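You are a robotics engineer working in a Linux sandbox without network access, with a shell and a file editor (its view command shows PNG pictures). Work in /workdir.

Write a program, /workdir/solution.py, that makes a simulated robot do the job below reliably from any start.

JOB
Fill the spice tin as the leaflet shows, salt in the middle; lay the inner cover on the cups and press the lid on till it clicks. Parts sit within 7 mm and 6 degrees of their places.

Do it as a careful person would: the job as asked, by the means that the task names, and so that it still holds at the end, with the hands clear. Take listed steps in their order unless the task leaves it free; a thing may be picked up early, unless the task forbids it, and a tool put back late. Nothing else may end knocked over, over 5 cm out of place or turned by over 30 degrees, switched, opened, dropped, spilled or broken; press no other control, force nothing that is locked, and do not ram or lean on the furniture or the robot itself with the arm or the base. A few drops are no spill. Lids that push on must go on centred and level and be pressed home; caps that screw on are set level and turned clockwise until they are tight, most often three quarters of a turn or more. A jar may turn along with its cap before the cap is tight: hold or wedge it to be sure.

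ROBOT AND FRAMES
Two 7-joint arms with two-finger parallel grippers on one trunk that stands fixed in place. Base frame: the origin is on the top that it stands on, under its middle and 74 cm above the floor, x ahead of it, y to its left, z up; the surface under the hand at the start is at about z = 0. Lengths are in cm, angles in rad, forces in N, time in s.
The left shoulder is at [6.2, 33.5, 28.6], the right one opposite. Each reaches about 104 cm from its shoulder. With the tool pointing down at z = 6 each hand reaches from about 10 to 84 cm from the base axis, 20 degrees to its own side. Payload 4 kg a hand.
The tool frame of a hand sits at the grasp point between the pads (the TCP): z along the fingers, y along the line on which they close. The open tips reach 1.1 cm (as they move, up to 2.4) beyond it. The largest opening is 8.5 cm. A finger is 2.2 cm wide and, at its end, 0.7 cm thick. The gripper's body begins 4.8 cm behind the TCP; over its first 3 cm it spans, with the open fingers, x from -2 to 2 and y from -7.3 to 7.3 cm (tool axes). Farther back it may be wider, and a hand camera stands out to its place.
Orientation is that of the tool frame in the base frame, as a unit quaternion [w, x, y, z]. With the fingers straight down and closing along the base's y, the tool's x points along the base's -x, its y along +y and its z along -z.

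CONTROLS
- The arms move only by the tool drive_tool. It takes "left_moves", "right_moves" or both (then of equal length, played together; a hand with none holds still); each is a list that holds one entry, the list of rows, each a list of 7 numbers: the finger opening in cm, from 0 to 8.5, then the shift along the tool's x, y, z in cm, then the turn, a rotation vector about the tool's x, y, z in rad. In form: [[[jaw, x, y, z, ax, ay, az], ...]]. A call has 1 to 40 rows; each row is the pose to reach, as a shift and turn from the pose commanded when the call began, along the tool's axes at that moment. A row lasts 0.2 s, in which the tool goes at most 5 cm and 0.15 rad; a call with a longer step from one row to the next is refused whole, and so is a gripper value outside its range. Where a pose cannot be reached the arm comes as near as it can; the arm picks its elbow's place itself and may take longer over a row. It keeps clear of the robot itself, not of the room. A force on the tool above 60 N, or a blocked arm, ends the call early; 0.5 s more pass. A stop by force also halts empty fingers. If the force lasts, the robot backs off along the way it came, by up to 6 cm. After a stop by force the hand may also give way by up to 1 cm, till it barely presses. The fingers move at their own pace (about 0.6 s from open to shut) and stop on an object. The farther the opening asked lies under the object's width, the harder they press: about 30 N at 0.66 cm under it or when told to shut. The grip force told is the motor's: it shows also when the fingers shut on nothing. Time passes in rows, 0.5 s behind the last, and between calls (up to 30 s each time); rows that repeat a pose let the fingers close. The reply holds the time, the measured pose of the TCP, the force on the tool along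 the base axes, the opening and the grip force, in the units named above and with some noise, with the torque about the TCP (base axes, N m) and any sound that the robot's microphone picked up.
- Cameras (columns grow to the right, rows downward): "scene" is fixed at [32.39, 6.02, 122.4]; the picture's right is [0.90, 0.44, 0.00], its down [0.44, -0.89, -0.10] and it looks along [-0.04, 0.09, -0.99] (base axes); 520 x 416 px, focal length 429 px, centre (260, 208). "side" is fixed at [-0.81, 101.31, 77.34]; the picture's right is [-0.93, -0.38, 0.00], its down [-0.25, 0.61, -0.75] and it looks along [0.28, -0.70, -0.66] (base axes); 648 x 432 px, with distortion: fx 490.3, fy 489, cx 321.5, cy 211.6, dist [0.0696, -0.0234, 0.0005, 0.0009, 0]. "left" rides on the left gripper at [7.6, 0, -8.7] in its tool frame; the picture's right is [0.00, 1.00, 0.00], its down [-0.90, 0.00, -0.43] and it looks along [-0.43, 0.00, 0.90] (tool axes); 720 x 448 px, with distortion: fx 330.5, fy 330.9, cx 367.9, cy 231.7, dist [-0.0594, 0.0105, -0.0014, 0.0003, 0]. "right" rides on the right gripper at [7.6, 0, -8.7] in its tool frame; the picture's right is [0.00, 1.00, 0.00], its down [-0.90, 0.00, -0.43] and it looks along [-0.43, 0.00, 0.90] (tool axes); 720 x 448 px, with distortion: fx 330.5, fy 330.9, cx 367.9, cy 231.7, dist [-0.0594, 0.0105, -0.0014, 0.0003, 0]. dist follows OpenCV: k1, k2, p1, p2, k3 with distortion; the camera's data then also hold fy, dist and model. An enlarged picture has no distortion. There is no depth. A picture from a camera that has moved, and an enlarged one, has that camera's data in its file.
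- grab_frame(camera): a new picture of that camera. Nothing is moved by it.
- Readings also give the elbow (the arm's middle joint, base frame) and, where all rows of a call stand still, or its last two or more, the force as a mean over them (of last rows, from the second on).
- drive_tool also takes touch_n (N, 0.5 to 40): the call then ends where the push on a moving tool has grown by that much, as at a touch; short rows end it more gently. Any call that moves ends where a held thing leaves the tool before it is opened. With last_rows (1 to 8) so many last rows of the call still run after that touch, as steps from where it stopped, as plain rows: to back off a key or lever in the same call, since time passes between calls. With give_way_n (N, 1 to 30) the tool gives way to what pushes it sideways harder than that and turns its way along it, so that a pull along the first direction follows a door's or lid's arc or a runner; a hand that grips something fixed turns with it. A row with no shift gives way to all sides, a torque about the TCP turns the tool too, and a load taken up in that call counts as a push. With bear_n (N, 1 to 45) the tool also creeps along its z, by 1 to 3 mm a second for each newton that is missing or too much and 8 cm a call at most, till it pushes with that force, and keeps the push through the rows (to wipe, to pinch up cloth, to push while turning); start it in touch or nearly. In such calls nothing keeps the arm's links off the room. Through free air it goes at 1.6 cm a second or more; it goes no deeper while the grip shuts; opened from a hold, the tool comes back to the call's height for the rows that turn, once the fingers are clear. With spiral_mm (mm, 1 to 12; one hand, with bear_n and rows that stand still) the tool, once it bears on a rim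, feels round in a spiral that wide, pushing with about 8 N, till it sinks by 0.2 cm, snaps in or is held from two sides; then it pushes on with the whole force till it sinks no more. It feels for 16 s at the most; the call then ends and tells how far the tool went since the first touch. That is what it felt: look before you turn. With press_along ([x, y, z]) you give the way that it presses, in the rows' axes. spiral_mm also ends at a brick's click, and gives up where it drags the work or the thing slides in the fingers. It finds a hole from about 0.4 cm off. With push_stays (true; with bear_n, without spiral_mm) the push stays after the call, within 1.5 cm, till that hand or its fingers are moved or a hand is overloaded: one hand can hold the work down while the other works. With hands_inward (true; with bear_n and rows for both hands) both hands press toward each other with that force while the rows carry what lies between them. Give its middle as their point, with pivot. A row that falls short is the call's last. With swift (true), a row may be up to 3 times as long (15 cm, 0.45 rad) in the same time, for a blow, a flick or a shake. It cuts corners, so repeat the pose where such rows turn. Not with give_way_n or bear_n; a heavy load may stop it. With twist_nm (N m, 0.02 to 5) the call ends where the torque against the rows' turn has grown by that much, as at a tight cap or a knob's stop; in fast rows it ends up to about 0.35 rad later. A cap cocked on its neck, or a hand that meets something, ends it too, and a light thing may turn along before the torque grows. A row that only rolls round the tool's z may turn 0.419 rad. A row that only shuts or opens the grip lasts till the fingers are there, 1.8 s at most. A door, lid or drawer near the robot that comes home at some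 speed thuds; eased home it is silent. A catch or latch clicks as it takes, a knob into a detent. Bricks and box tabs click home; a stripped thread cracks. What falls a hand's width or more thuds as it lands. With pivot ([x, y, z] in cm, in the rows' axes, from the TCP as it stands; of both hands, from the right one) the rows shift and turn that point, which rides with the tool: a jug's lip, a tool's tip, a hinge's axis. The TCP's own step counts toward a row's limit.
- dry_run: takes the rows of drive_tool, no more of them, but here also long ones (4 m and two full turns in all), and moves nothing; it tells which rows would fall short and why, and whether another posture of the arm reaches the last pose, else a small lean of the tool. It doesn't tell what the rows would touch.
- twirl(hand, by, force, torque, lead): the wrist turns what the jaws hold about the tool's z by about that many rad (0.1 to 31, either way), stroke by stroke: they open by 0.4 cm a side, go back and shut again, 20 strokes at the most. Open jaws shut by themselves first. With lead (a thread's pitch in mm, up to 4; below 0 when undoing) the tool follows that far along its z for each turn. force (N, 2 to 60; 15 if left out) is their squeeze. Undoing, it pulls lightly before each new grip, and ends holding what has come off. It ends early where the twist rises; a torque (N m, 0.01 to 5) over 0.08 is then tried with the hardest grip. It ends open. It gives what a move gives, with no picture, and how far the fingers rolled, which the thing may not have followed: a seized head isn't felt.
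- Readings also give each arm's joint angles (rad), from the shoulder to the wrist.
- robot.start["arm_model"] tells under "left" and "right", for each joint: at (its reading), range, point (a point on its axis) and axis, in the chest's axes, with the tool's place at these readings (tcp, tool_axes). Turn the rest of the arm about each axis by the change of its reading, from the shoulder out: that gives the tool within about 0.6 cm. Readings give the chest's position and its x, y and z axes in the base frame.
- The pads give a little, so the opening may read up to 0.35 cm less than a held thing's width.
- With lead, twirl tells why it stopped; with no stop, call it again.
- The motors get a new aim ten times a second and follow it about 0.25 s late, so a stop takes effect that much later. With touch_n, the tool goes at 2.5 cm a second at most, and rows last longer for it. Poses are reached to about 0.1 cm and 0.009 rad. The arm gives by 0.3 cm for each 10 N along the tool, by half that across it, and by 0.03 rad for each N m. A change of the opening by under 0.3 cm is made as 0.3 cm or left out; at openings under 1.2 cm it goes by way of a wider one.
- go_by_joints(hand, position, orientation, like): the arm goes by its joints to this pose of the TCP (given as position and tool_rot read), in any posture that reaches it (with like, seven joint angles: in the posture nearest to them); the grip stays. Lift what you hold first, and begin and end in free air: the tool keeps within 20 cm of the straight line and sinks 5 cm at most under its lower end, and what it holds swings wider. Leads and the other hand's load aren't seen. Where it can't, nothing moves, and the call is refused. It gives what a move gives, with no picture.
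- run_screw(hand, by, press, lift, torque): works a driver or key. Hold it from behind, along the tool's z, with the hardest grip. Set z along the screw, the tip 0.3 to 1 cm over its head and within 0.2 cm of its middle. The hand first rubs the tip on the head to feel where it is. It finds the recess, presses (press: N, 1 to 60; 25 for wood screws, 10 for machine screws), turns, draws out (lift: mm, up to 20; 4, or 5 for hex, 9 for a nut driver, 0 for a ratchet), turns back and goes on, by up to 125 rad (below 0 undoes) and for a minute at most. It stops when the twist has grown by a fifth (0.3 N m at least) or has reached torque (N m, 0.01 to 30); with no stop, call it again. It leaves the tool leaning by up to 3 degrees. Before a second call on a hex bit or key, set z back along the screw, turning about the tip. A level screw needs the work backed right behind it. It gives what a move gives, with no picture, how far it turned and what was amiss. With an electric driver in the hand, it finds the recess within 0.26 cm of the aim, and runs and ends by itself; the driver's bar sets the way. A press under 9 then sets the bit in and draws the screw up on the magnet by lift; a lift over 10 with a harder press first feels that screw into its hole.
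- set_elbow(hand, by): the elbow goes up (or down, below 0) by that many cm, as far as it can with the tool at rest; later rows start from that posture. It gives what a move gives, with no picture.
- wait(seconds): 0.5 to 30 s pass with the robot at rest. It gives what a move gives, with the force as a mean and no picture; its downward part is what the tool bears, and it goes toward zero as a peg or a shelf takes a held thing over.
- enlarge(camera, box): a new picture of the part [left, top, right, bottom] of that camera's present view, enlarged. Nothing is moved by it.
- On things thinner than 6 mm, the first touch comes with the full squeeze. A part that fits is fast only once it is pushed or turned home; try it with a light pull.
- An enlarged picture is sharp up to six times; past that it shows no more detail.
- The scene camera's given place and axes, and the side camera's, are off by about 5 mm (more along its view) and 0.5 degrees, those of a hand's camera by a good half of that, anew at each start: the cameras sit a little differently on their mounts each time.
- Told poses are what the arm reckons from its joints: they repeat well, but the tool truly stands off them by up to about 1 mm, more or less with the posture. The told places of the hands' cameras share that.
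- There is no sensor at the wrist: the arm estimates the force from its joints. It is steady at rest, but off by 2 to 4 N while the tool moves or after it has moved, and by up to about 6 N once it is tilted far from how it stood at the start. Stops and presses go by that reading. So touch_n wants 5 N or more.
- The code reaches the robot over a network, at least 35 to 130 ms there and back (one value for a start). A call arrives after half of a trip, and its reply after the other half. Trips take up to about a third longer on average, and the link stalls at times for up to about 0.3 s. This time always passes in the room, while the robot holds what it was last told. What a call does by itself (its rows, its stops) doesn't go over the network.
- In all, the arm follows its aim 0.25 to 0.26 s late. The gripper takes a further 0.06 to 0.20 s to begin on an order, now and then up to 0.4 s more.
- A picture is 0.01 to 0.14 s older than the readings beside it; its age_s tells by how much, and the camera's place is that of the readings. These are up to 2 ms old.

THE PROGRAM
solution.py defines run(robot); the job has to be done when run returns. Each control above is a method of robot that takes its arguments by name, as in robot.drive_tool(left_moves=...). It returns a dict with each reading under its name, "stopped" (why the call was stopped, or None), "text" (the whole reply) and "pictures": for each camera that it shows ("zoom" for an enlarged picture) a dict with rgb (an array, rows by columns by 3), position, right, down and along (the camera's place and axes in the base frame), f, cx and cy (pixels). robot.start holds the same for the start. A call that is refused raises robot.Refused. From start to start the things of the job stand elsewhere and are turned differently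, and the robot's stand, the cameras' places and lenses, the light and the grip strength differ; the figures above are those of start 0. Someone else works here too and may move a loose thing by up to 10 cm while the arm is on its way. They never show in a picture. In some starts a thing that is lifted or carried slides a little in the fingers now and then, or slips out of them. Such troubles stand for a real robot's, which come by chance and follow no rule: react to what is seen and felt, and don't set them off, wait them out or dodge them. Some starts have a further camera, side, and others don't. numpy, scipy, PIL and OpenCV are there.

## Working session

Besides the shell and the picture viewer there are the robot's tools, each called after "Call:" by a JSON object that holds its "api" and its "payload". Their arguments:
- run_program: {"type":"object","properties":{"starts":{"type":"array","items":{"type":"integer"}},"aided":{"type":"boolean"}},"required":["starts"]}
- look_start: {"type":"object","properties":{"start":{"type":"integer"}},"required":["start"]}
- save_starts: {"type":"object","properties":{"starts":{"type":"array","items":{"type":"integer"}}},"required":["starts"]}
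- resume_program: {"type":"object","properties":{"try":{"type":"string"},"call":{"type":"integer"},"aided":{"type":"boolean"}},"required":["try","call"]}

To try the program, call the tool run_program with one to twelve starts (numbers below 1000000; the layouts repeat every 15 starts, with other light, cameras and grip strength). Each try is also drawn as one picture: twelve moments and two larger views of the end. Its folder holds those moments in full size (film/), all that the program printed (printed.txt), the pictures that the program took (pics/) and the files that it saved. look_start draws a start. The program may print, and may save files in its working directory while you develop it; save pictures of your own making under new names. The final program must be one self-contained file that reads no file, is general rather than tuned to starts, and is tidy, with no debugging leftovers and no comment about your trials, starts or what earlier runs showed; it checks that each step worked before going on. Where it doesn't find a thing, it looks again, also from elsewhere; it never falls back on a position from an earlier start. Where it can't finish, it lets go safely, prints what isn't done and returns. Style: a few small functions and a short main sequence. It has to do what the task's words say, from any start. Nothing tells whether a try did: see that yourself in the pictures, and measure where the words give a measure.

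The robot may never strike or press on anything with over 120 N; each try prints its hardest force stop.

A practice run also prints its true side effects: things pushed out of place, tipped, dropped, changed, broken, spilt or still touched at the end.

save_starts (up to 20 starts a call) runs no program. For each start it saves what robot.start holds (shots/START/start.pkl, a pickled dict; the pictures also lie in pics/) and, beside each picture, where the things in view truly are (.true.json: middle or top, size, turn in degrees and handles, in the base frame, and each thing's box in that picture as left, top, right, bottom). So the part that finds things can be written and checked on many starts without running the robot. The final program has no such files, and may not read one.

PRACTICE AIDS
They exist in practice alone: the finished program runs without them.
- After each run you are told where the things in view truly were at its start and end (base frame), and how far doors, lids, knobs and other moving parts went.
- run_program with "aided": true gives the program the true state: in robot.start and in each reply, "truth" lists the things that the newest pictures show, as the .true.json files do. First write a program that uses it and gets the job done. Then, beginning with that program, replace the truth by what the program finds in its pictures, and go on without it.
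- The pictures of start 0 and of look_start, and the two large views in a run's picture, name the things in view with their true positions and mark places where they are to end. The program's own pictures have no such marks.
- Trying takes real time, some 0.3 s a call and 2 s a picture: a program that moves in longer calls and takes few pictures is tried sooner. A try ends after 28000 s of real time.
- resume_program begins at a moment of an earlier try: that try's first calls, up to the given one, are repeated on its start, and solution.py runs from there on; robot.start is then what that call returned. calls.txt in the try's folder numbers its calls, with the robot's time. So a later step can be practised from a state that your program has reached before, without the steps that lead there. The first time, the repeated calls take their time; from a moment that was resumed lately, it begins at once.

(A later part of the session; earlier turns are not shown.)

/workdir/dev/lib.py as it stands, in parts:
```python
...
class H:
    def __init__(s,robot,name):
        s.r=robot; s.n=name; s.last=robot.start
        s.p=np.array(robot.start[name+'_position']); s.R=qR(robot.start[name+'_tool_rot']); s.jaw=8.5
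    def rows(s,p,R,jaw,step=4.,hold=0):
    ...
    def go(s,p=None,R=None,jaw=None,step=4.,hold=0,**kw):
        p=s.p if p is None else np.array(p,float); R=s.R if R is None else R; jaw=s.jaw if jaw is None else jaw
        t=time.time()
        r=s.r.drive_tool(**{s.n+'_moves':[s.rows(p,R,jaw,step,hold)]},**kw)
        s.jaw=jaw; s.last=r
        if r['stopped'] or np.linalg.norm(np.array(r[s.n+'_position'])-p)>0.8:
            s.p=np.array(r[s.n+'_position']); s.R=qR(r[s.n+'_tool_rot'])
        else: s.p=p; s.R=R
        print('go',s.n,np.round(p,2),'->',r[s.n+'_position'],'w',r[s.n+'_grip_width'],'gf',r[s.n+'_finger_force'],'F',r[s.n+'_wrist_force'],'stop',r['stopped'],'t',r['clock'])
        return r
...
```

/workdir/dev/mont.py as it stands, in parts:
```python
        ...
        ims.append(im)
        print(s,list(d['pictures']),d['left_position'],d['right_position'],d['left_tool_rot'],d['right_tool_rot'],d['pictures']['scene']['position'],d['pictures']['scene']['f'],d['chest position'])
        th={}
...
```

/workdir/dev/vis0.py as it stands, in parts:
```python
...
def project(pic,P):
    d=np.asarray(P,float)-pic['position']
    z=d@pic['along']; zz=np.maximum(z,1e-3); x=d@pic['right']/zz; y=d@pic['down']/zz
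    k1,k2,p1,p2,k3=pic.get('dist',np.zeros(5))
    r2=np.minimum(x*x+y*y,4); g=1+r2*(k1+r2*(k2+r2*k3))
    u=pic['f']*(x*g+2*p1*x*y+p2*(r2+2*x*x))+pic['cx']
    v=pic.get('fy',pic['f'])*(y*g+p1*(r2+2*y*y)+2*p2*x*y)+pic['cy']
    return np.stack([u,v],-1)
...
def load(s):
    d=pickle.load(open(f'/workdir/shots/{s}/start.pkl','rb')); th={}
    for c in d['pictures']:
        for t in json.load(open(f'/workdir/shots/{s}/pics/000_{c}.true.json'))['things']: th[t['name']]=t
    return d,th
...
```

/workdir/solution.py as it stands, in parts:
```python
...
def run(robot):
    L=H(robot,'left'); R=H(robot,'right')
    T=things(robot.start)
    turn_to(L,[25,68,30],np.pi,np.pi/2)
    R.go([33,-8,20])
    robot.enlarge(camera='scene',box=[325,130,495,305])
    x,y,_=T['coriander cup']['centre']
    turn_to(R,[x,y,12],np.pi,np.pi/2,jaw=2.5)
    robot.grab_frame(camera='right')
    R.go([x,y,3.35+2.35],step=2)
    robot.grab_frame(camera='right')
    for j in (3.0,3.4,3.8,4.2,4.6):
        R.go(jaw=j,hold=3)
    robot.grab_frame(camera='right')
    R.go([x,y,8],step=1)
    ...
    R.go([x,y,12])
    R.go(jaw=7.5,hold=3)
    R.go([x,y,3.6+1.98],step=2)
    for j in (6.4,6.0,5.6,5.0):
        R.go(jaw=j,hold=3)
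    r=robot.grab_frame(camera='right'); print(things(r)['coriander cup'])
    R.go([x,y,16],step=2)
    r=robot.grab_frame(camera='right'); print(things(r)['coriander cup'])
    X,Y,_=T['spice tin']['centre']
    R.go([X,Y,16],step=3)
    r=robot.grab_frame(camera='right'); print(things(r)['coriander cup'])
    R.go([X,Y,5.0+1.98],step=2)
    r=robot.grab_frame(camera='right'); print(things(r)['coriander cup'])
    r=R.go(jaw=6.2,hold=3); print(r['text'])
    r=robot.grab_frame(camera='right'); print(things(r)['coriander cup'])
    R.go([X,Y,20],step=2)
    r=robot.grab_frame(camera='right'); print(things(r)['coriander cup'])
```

View /workdir/dev/m1.png

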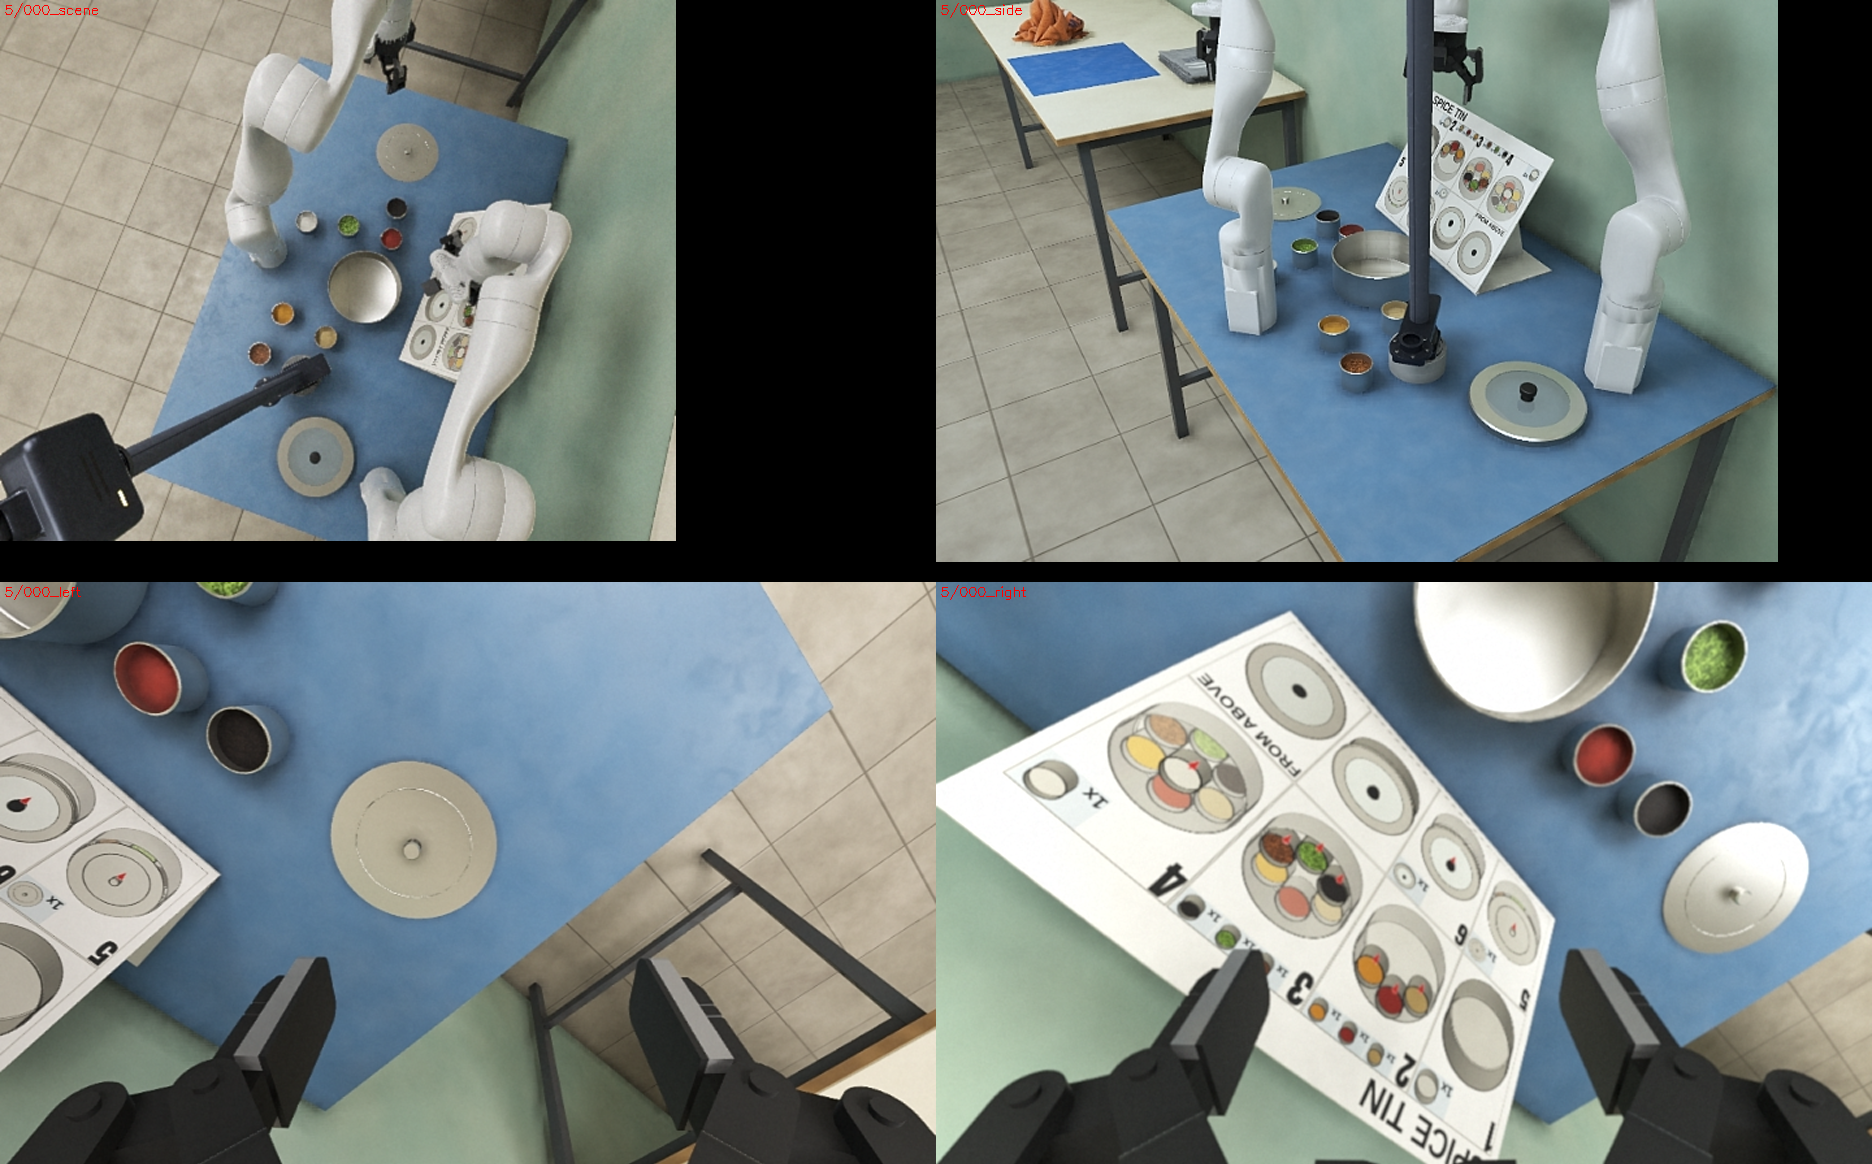

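```bash
cd /workdir; cat > dev/proto.py <<'E'
import itertools, pickle, json
import numpy as np
from scipy.spatial.transform import Rotation

RING = ["coriander", "chilli", "turmeric", "cumin", "fennel", "mustard"]
CUPS = RING + ["salt"]
SIZE = {**{n: (2.85, 4.5) for n in CUPS}, "tin": (9.15, 7.4), "cover": (8.65, 1.9), "lid": (9.6, 3.8)}
FLOOR, RING_R, CRUISE, WRIST = 0.4, 6.0, 14.5, 31.0
TRUE = {"spice tin": "tin", "inner cover": "cover", "window lid": "lid", "mustard seed cup": "mustard", **{n + " cup": n for n in CUPS}}

def unit(a): return np.stack([np.cos(a), np.sin(a)], -1)
def angle(v): return np.arctan2(v[..., 1], v[..., 0])
def norm(v): return np.linalg.norm(v, axis=-1)
def wrap(a): return (a + np.pi) % (2 * np.pi) - np.pi
def axes(pose):
    pose = np.asarray(pose, float); flat = pose.reshape(-1, 5)
    e = np.c_[flat[:, 3:], np.full(len(flat), np.pi)]
    return Rotation.from_euler("ZYX", e).as_matrix().reshape(pose.shape[:-1] + (3, 3))
def tips(jaw): return np.interp(jaw, [0, 2, 3.5, 5.7, 7, 8.5], [2.41, 2.42, 2.34, 1.98, 1.65, 1.11])

def hand_balls(jaw):
    h = jaw / 2
    half = [(.7, h + .35, 1.4, .6), (-.7, h + .35, 1.4, .6), (0, h + 1, -1.5, 1.3), (0, 5.3, -5.5, 2.2), (0, 0, -8, 4), (8.3, 0, -10, 2.5), (5, 2.5, -17, 3), (0, 0, -16, 4.7), (0, 0, -23, 4.7), (0, 0, -31, 4.7)]
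    return np.array(half + [(x, -y, z, r) for x, y, z, r in half if y])

class Job:
    def __init__(s, robot):
        s.robot, s.at, s.log = robot, {}, []
        s.hands = [Hand(s, "right"), Hand(s, "left")]
        s.last = robot.start
        s.truth(robot.start)
    def truth(s, r):
        s.tr = {}
        for t in r["truth"]:
            if t["name"] == "leaflet":
                a = np.radians(t["yaw"] + 90)
                s.leaflet = (np.array(t["centre"][:2]) - 9.65 * unit(a), a)
            else:
                n = TRUE[t["name"]]; s.tr[n] = t
                new = np.array([*t["centre"][:2], t["foot_top_z"][0]])
                s.at[n] = new
    def snap(s, cam, label):
        r = s.robot.grab_frame(camera=cam); s.truth(r)
        s.log.append(dict(label=label, cam=cam, pic=r["pictures"][cam], truth=s.tr, leaflet=s.leaflet, state={k: v for k, v in s.last.items() if k.startswith(cam)}))
        n = label.split()[-1]
        if n in s.tr: print("   see", label, s.tr[n]["centre"], "tilt", s.tr[n]["tilt"], "tin", s.at["tin"])
    def clearance(s, poses, balls, skip=()):
        pts = poses[..., None, :3] + np.einsum("...ij,bj->...bi", axes(poses), balls[:, :3])
        xy, z = pts[..., :2], pts[..., 2]
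        gaps = []
        posts = [(0, 0, 5, 10), (-5, 0, 4, 11), (0, 0, 3, 99), (6, 33, 5, 34), (6, -33, 5, 34)]
        for x, y, r, top in posts:
            gaps.append(np.hypot(np.maximum(norm(xy - [x, y]) - r, 0), np.maximum(z - top, 0)))
        for n, p in s.at.items():
            if n not in skip:
                r, h = SIZE[n]; d = norm(xy - p[:2]) - r
                d = np.abs(d + .1) - .1 if n == "tin" else d
                gaps.append(np.hypot(np.maximum(d, 0), np.maximum(z - p[2] - h, 0)))
        foot, a = s.leaflet
        back, side = (xy - foot) @ unit(a), np.abs((xy - foot) @ unit(a + np.pi / 2))
        gaps.append(np.maximum(np.maximum(.59 * z - .81 * back, side - 21), z - 26.5))
        gaps.append(22 - back)
        return (np.min(gaps, 0) - balls[:, 3]).min(-1)

class Hand:
    def __init__(s, job, name):
        s.job, s.name, s.jaw, s.load = job, name, 8.5, None
        s.shoulder = np.array(job.robot.start["arm_model"][name]["point"][0]) * [1, 1, 0] + job.robot.start["chest position"]
    def read(s, key): return np.array(s.job.last[f"{s.name}_{key}"])
    def frame(s): return s.read("position"), Rotation.from_quat(np.roll(s.read("tool_rot"), -1))
    def pose(s):
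        p, r = s.frame(); return np.r_[p, r.as_euler("ZYX")[:2]]
    def wrist(s, poses): return poses[..., :3] - WRIST * axes(poses)[..., 2] - s.shoulder
    def slack(s, poses):
        w = s.wrist(poses); twist = np.abs(wrap(poses[..., 3] - angle(w)))
        return np.min([norm(w) - 25.3, 72 - norm(w), 10 * (2.75 - twist), norm(w[..., :2]) - 18], 0)
    def rows(s, path):
        p, r = s.frame()
        turn = (r.inv() * Rotation.from_matrix(axes(path))).as_rotvec()
        return np.c_[np.full(len(path), s.jaw), r.inv().apply(path[:, :3] - p), turn].tolist()
    def drive(s, rows, **kw):
        r = s.job.last = s.job.robot.drive_tool(**{s.name + "_moves": [rows]}, **kw)
        extra = [l for l in r["text"].split("\n") if not l.startswith(("clock", "left_", "right_", "chest", "left joints", "right joints"))]
        print(f" {r['clock']:6.1f}", s.name, np.round(s.pose(), 2), "w", s.read("grip_width"), "gf", s.read("finger_force"), "F", s.read("wrist_force"), "q", np.round(s.read("joint angles"), 1), extra or "", r["stopped"] or "")
        return r
    def follow(s, path, step=3.5, **kw):
        """Follow poses; step cm a row."""
        path = np.vstack([s.pose(), path]); path[:, 3] = np.unwrap(path[:, 3])
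        d = np.diff(path, axis=0)
        cost = np.r_[0, np.cumsum(np.maximum(norm(d[:, :3]) / step, norm(d[:, 3:]) / .13) + 1e-6)]
        parts = int(np.ceil(max(cost[-1] / 36, norm(d[:, 3:]).sum() / 2.6, 1e-6)))
        for k in range(parts):
            n = int(np.ceil(cost[-1] / parts))
            speed = np.r_[.3, .7, np.ones(n - 1), .7, .3] if n > 1 else np.ones(2)
            at = (k + np.cumsum(speed) / speed.sum()) * cost[-1] / parts
            r = s.drive(s.rows(np.stack([np.interp(at, cost, c) for c in path.T], 1)), **kw)
            if r["stopped"]: return False
        return norm(s.pose()[:3] - path[-1, :3]) < .6
    def fingers(s, jaw):
        s.jaw = jaw; return s.drive([[jaw, 0, 0, 0, 0, 0, 0]] * 3)
    def balls(s):
        b = hand_balls(s.jaw)
        if s.load in ("lid", "cover"):
            ring = SIZE[s.load][0] * unit(np.arange(12) * np.pi / 6)
            b = np.vstack([b, np.c_[np.c_[ring, np.full(12, -3)] @ axes([0, 0, 0, 0, s.pose()[4]]), np.full(12, 1.5)]])
        return b
    def route(s, goal):
        a, b = s.pose(), np.array(goal, float)
        ends = np.array([a, b]); ends[:, 2] = np.maximum(ends[:, 2], CRUISE)
        w = s.wrist(ends); twist = wrap(ends[:, 3] - angle(w))
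        side = np.array([w[0, 1] - w[1, 1], w[1, 0] - w[0, 0]]); side /= max(norm(side), 1e-6)
        t = np.linspace(0, 1, 21)[:, None]
        best = None
        bends = np.array(list(itertools.product(np.arange(-36, 37, 6.), np.arange(-36, 37, 6.), (.33, 1, 3))))
        xy = (1 - t) * w[0, :2] + t * w[1, :2] + (3 * t * (1 - t) ** 2 * bends[:, None, :1] + 3 * t * t * (1 - t) * bends[:, None, 1:2]) * side
        z = ends[0, 2] + (ends[1, 2] - ends[0, 2]) * t[:, 0] ** bends[:, 2:]
        lean = np.broadcast_to(np.linspace(a[4], b[4], 21), z.shape)
        heading = angle(xy) + np.linspace(*twist, 21)
        tcp = xy + s.shoulder[:2] - WRIST * np.sin(lean)[..., None] * unit(heading)
        paths = np.dstack([tcp, z, heading, lean])
        room = s.job.clearance(paths, s.balls(), skip=s.job.at)
        cost = norm(np.diff(paths[..., :3], axis=1)).sum(1) + 3 * (np.maximum(5 - room, 0) ** 2).sum(1) + 10 * (np.maximum(1 - s.slack(paths), 0) ** 2).sum(1)
        k = cost.argmin()
        return np.vstack([paths[k], b]), room[k].min()
    def can_follow(s, path):
        text = s.job.robot.dry_run(**{s.name + "_moves": [s.rows(path)]})["text"]
        if "every row" not in text: print("    dry", np.round(path[-1], 2), text[:230])
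        return "every row" in text
    def travel(s, goal):
        path, room = s.route(goal)
        if room < 1: print("    ROOM", room)
        if s.pose()[2] < CRUISE - 1: s.follow(path[:1], 2.)
        return s.follow(path[:-1]) 
    def park(s):
        foot, a = s.job.leaflet
        az = np.arange(-2.1, 2.11, .15)
        poses = np.c_[s.shoulder[:2] + 28 * unit(az), np.full(len(az), 24), az, np.zeros(len(az))]
        cost = -np.minimum(norm(poses[:, :2] - s.job.at["tin"][:2]), 50) + 3 * np.abs(az) + 10 * np.maximum(8 - s.job.clearance(poses, s.balls()), 0)
        goal = poses[cost.argmin()]
        if norm(s.pose()[:3] - goal[:3]) > 2: s.travel(goal)

def hold_height(name, lean):
    return {"cover": 0.5 + 2.42, "lid": 2.0 + 2.4}.get(name, 3.35 + 1.98) * 1 - tips(5.7) * (1 - np.cos(lean))

def grip_poses(name, at, leans):
    out = []
    for lean, h in itertools.product(leans, np.arange(0, 2 * np.pi, np.pi / 12)):
        depth = {"cover": (1.2, 1.6), "lid": (3.0, 1.4)}.get(name, (3.9, 1.4))
        z = axes([0, 0, 0, h, lean])[:, 2]
        out.append([*(at + [0, 0, depth[0]] - depth[1] * z), h, lean])
    return np.array(out)

def above(p, z=CRUISE):
    p = np.array(p, float); p[..., 2] = z; return p

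LEANS = (0, .2, .35, .5, .6, -.2, -.35)
def slot(job, name):
    if name not in RING: return job.at["tin"][:2], None
    a = job.leaflet[1] + np.pi / 3 * (1 - RING.index(name))
    return job.at["tin"][:2] + RING_R * unit(a), a

def insert_poses(job, name):
    xy, a = slot(job, name)
    hs = np.arange(0, 2 * np.pi, np.pi / 6) if a is None else [a, a + np.pi]
    return np.array([[*xy, 7.1, h, 0] for h in hs])

def ok(hand, poses): return np.minimum(hand.slack(poses), hand.slack(above(poses)))

def choose_grip(job, name):
    opts = []
    for hand in job.hands:
        poses = grip_poses(name, job.at[name], LEANS)
        room = job.clearance(poses, hand_balls(7.5 if name in CUPS else 5), skip=[name])
        sl = ok(hand, poses)
        delivers = ok(hand, insert_poses(job, name)).max() > 0 if name in CUPS else True
        staged = (poses[:, 4] != 0) | (not delivers) if name in CUPS else np.zeros(len(poses), bool)
        twist = np.abs(wrap(poses[:, 3] - angle(hand.wrist(poses))))
        cost = 10 * staged + 12 * np.abs(poses[:, 4]) + 2 * np.maximum(3 - room, 0) + .5 * twist + np.maximum(2 - sl, 0) + .03 * norm(hand.wrist(poses))
        opts += [(c, hand, p, st) for c, p, st, r, k in zip(cost, poses, staged, room, sl) if r > .3 and k > 0]
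    opts.sort(key=lambda o: o[0])
    for c, hand, p, st in opts[:40]:
        [h.park() for h in job.hands if h is not hand]
        if hand.can_follow(hand.route(p)[0]):
            print("grip", name, hand.name, np.round(p, 2), "staged" if st else "", round(c, 1))
            return hand, p, st
    raise RuntimeError("no grip " + name)

def pick(job, name):
    while True:
        hand, p, staged = choose_grip(job, name)
        hand.jaw = 7.5 if name in CUPS else 5
        was = job.at[name].copy()
        hand.travel(p)
        job.snap(hand.name, "over " + name)
        hand.follow(above(p, p[2] + 3.5)[None], 2.5)
        job.snap(hand.name, "near " + name)
        if norm(job.at[name] - was) < .3: break
        print("MOVED", name, was, job.at[name])
    hand.follow(p[None], 1.5)
    hand.fingers(0 if name not in CUPS else 4.8); hand.load = name
    job.snap(hand.name, "gripped " + name)
    off = job.at[name] - hand.pose()[:3]
    hand.follow(above(p)[None], 2.)
    job.snap(hand.name, "lifted " + name)
    return hand, staged, off

def release(job, hand, name, jaw):
    hand.fingers(jaw); hand.load = None
    job.snap(hand.name, "released " + name)
    hand.follow(above(hand.pose())[None], 2.)
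    job.snap(hand.name, "left " + name)

def best(job, hand, poses, name):
    twist = np.abs(wrap(poses[:, 3] - angle(hand.wrist(poses))))
    room = job.clearance(above(poses), hand.balls(), skip=job.at)
    cost = np.maximum(2 - ok(hand, poses), 0) * 3 + .5 * twist + np.maximum(4 - room, 0)
    for p in poses[np.argsort(cost)]:
        if hand.can_follow(hand.route(p)[0]): return p
    raise RuntimeError("no place " + name)

def stage(job, hand, name):
    from scipy.spatial import Delaunay
    lean = LEANS[np.abs(np.array(LEANS) - hand.pose()[4]).argmin()]
    g = np.stack(np.meshgrid(np.arange(-20, 70, 1.5), np.arange(-50, 80, 1.5)), -1).reshape(-1, 2)
    g = g[Delaunay(job.seen).find_simplex(g) >= 0]
    spots = np.c_[g, np.full(len(g), 2.), 0 * g]
    room = job.clearance(spots, np.array([[0, 0, 0, 2.85]]), skip=[name])
    room[norm(g - job.at["tin"][:2]) < 10] = -1
    nxt = np.full(len(g), -9.)
    for h in job.hands:
        if ok(h, insert_poses(job, name)).max() > 0:
            v = np.c_[g, np.full(len(g), 5.3), angle(g - h.shoulder[:2]), np.zeros(len(g))]
            nxt = np.maximum(nxt, ok(h, v))
    cost = norm(g - hand.pose()[:2]) + 6 * np.maximum(6 - room, 0) + 6 * np.maximum(3 - nxt, 0)
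    for k in np.argsort(cost)[:20]:
        poses = grip_poses(name, np.r_[g[k], 0], [lean])
        poses = poses[(job.clearance(poses, hand_balls(7.5), skip=[name]) > 1.5) & (ok(hand, poses) > .5)]
        if len(poses):
            p = best(job, hand, poses, name); print("stage at", g[k], room[k], nxt[k])
            hand.travel(p); job.snap(hand.name, "overspot " + name)
            hand.follow(above(p, p[2] + 1)[None], 2.)
            hand.follow(above(p, p[2] - .5)[None], .2, touch_n=6)
            release(job, hand, name, 7.5); return
    raise RuntimeError("no spot")

def put_cup(job, name):
    hand, staged, off = pick(job, name)
    if staged:
        stage(job, hand, name)
        hand, staged, off = pick(job, name)
    p = best(job, hand, insert_poses(job, name), name)
    hand.travel(p)
    job.snap(hand.name, "overtin " + name)
    xy, a = slot(job, name)
    p[:2] = xy - (job.at[name][:2] - hand.pose()[:2])
    inward = np.r_[-.3 * unit(a), 0, 0, 0] if a is not None else 0
    hand.follow(np.array([above(p + inward, 14), above(p + inward, 11.2), above(p, 10.8)]), 1.5)
    job.snap(hand.name, "entering " + name)
    p[:2] = slot(job, name)[0] - (job.at[name][:2] - hand.pose()[:2])
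    hand.follow(above(p, 10.8)[None], 1.5)
    hand.follow(p[None], .4, touch_n=7)
    release(job, hand, name, 6.2)
    print("PLACED", name, np.round(job.at[name][:2] - slot(job, name)[0], 2), job.at[name][2], job.tr[name]["tilt"])

def put_top(job, name):
    hand, staged, off = pick(job, name)
    lean = LEANS[np.abs(np.array(LEANS) - hand.pose()[4]).argmin()]
    z = 4.9 if name == "cover" else 7.4
    poses = grip_poses(name, np.r_[job.at["tin"][:2], z], [lean])
    p = best(job, hand, poses[ok(hand, poses) > 0], name)
    hand.travel(p)
    job.snap(hand.name, "overtin " + name)
    p[:2] = job.at["tin"][:2] - (job.at[name][:2] - hand.pose()[:2])
    hand.follow(np.array([above(p, 14.4), above(p, p[2] + 8.2 - z)]), 1.5)
    job.snap(hand.name, "entering " + name)
    hand.follow(above(p, p[2] - 1.5)[None], .3, touch_n=6)
    job.snap(hand.name, "touch " + name)
    if name == "lid":
        for k in range(6):
            r = hand.follow(above(hand.pose(), hand.pose()[2] - .25)[None], .1)
            job.snap(hand.name, "press " + name)
            if hand.read("wrist_force")[2] > 35: break
    release(job, hand, name, 5)

def run(robot):
    job = Job(robot)
    job.seen = np.array([p[:2] for p in job.at.values()])
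    try:
        for h in job.hands[::-1]: h.park()
        for c in ("scene", "left", "right"): job.snap(c, "parked all")
        for name in CUPS: put_cup(job, name)
        put_top(job, "cover"); put_top(job, "lid")
        for h in job.hands: h.park()
    finally:
        pickle.dump(job.log, open("log.pkl", "wb"))
E
cp dev/proto.py solution.py
```

```text
(no output)
```

Call:
{"api": "run_program", "payload": {"starts": [0], "aided": true}}

```text
start 0: the program ran to its end; ended at 354 s after 275 calls; force stops 0; side effects: none; picture: runs/007_start0/film.png
truly, at the start (base frame, cm): spice tin middle [27.7, 20.7, 3.7], turned -94.0 degrees; salt cup middle [18.2, 43.4, 2.3], turned -93.0 degrees; turmeric cup middle [22.4, 4.3, 2.3], turned -98.0 degrees; chilli cup middle [32.8, 36.4, 2.3], turned -85.0 degrees; coriander cup middle [36.1, 3.3, 2.3], turned -89.0 degrees; mustard seed cup middle [41.1, 41.5, 2.3], turned -110.0 degrees; fennel cup middle [23.8, 35.3, 2.3], turned -83.0 degrees; cumin cup middle [17.5, -4.3, 2.3], turned -95.0 degrees; inner cover middle [33.6, 62.0, 1.0], turned -77.0 degrees; window lid middle [34.3, -23.3, 1.9], turned -109.0 degrees; leaflet middle [60.8, 31.1, 13.3], turned -93.0 degrees
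truly, at the end (base frame, cm): spice tin middle [27.7, 20.8, 3.7], turned -94.0 degrees; salt cup middle [27.8, 20.7, 2.7], turned -169.0 degrees; turmeric cup middle [30.5, 15.5, 2.7], turned -87.0 degrees; chilli cup middle [33.8, 20.5, 2.7], turned -118.0 degrees; coriander cup middle [31.0, 25.8, 2.7], turned 13.0 degrees; mustard seed cup middle [24.9, 26.1, 2.7], turned -115.0 degrees; fennel cup middle [21.7, 21.2, 2.7], turned -36.0 degrees; cumin cup middle [24.5, 15.7, 2.7], turned -112.0 degrees; inner cover middle [27.7, 20.8, 5.9], turned -152.0 degrees; window lid middle [27.7, 20.8, 8.1], turned -49.0 degrees
 [27.6, 20.7, 12.1] tilt 0 tin [27.7 20.7  0. ]
  330.3 right [27.7  20.64 12.65  1.31  0.  ] w 2.75 gf 30.1 F [-1.1  0.4 -2.1] q [ 1.1  0.8 -0.1  1.3  0.1  1.1  0.1]  
   see entering lid [27.7, 20.7, 10.2] tilt 0 tin [27.7 20.7  0. ]
  333.2 right [27.68 20.74 10.74  1.3  -0.  ] w 2.75 gf 29.1 F [-1.1 -0.5  0.8] q [ 1.1  0.8 -0.1  1.3  0.1  1.1  0.1] ["stopped in row 11 (right hand): the force on the tool changed by as much as was asked; the commanded pose now lies on the row's line, as far along as the tool got"] stopped in row 11 (right hand): the force on the tool changed by as much as was asked; the commanded pose now lies on the row's line, as far along as the tool got
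   see touch lid [27.7, 20.7, 8.3] tilt 0 tin [27.7 20.7  0. ]
  335.1 right [27.68 20.76 10.72  1.3  -0.  ] w 2.75 gf 29.8 F [-1.3 -1.4  3.8] q [ 1.1  0.8 -0.1  1.3  0.1  1.1  0.1]  
   see press lid [27.7, 20.7, 8.2] tilt 0 tin [27.7 20.7  0. ]
  337.0 right [27.7  20.77 10.72  1.3  -0.  ] w 2.75 gf 29.6 F [-1.9 -2.5  6.9] q [ 1.1  0.8 -0.1  1.3  0.1  1.1  0.1]  
   see press lid [27.7, 20.8, 8.2] tilt 0 tin [27.7 20.7  0. ]
  338.8 right [27.69 20.78 10.71  1.3  -0.  ] w 2.75 gf 29.6 F [-1.4 -3.3 11.6] q [ 1.1  0.8 -0.1  1.3  0.1  1.   0.1]  
   see press lid [27.7, 20.8, 8.2] tilt 0 tin [27.7 20.7  0. ]
  340.6 right [27.71 20.81 10.71  1.31 -0.  ] w 2.75 gf 29.9 F [-2.5 -4.4 14.3] q [ 1.1  0.8 -0.1  1.3  0.1  1.   0.1]  
   see press lid [27.7, 20.8, 8.2] tilt 0 tin [27.7 20.7  0. ]
  342.5 right [27.69 20.76 10.59  1.31 -0.  ] w 2.75 gf 30.1 F [-2.6 -5.5 18. ] q [ 1.1  0.8 -0.1  1.3  0.1  1.   0.1] ['heard: snap'] 
   see press lid [27.7, 20.7, 8.1] tilt 0 tin [27.7 20.7  0. ]
  344.3 right [27.69 20.77 10.59  1.31 -0.  ] w 2.75 gf 29.2 F [-3.2 -6.8 21.3] q [ 1.1  0.8 -0.1  1.3  0.1  1.   0.1]  
   see press lid [27.7, 20.8, 8.1] tilt 0 tin [27.7 20.8  0. ]
  346.6 right [27.69 20.77 10.59  1.31 -0.  ] w 5.05 gf 0.1 F [-1.3  0.   0.3] q [ 1.1  0.8 -0.1  1.3  0.1  1.   0.1]  
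   see released lid [27.7, 20.8, 8.1] tilt 0 tin [27.7 20.8  0. ]
  348.2 right [27.67 20.77 13.16  1.31  0.  ] w 5.05 gf 0.0 F [ 0.  -0.8 -0.4] q [ 1.1  0.8 -0.1  1.2  0.1  1.1  0.1]  
   see left lid [27.7, 20.8, 8.1] tilt 0 tin [27.7 20.8  0. ]
  349.4 right [27.67 20.75 14.51  1.31  0.  ] w 5.05 gf 0.0 F [-0.8 -1.2  0.1] q [ 1.1  0.8 -0.1  1.2  0.1  1.1  0.1]  
  354.0 right [ 3.376e+01 -3.305e+01  2.403e+01 -1.000e-02 -0.000e+00] w 5.05 gf 0.1 F [-1.   0.4 -0.1] q [ 0.3  0.   0.3  2.1 -0.   1.   0. ]
```

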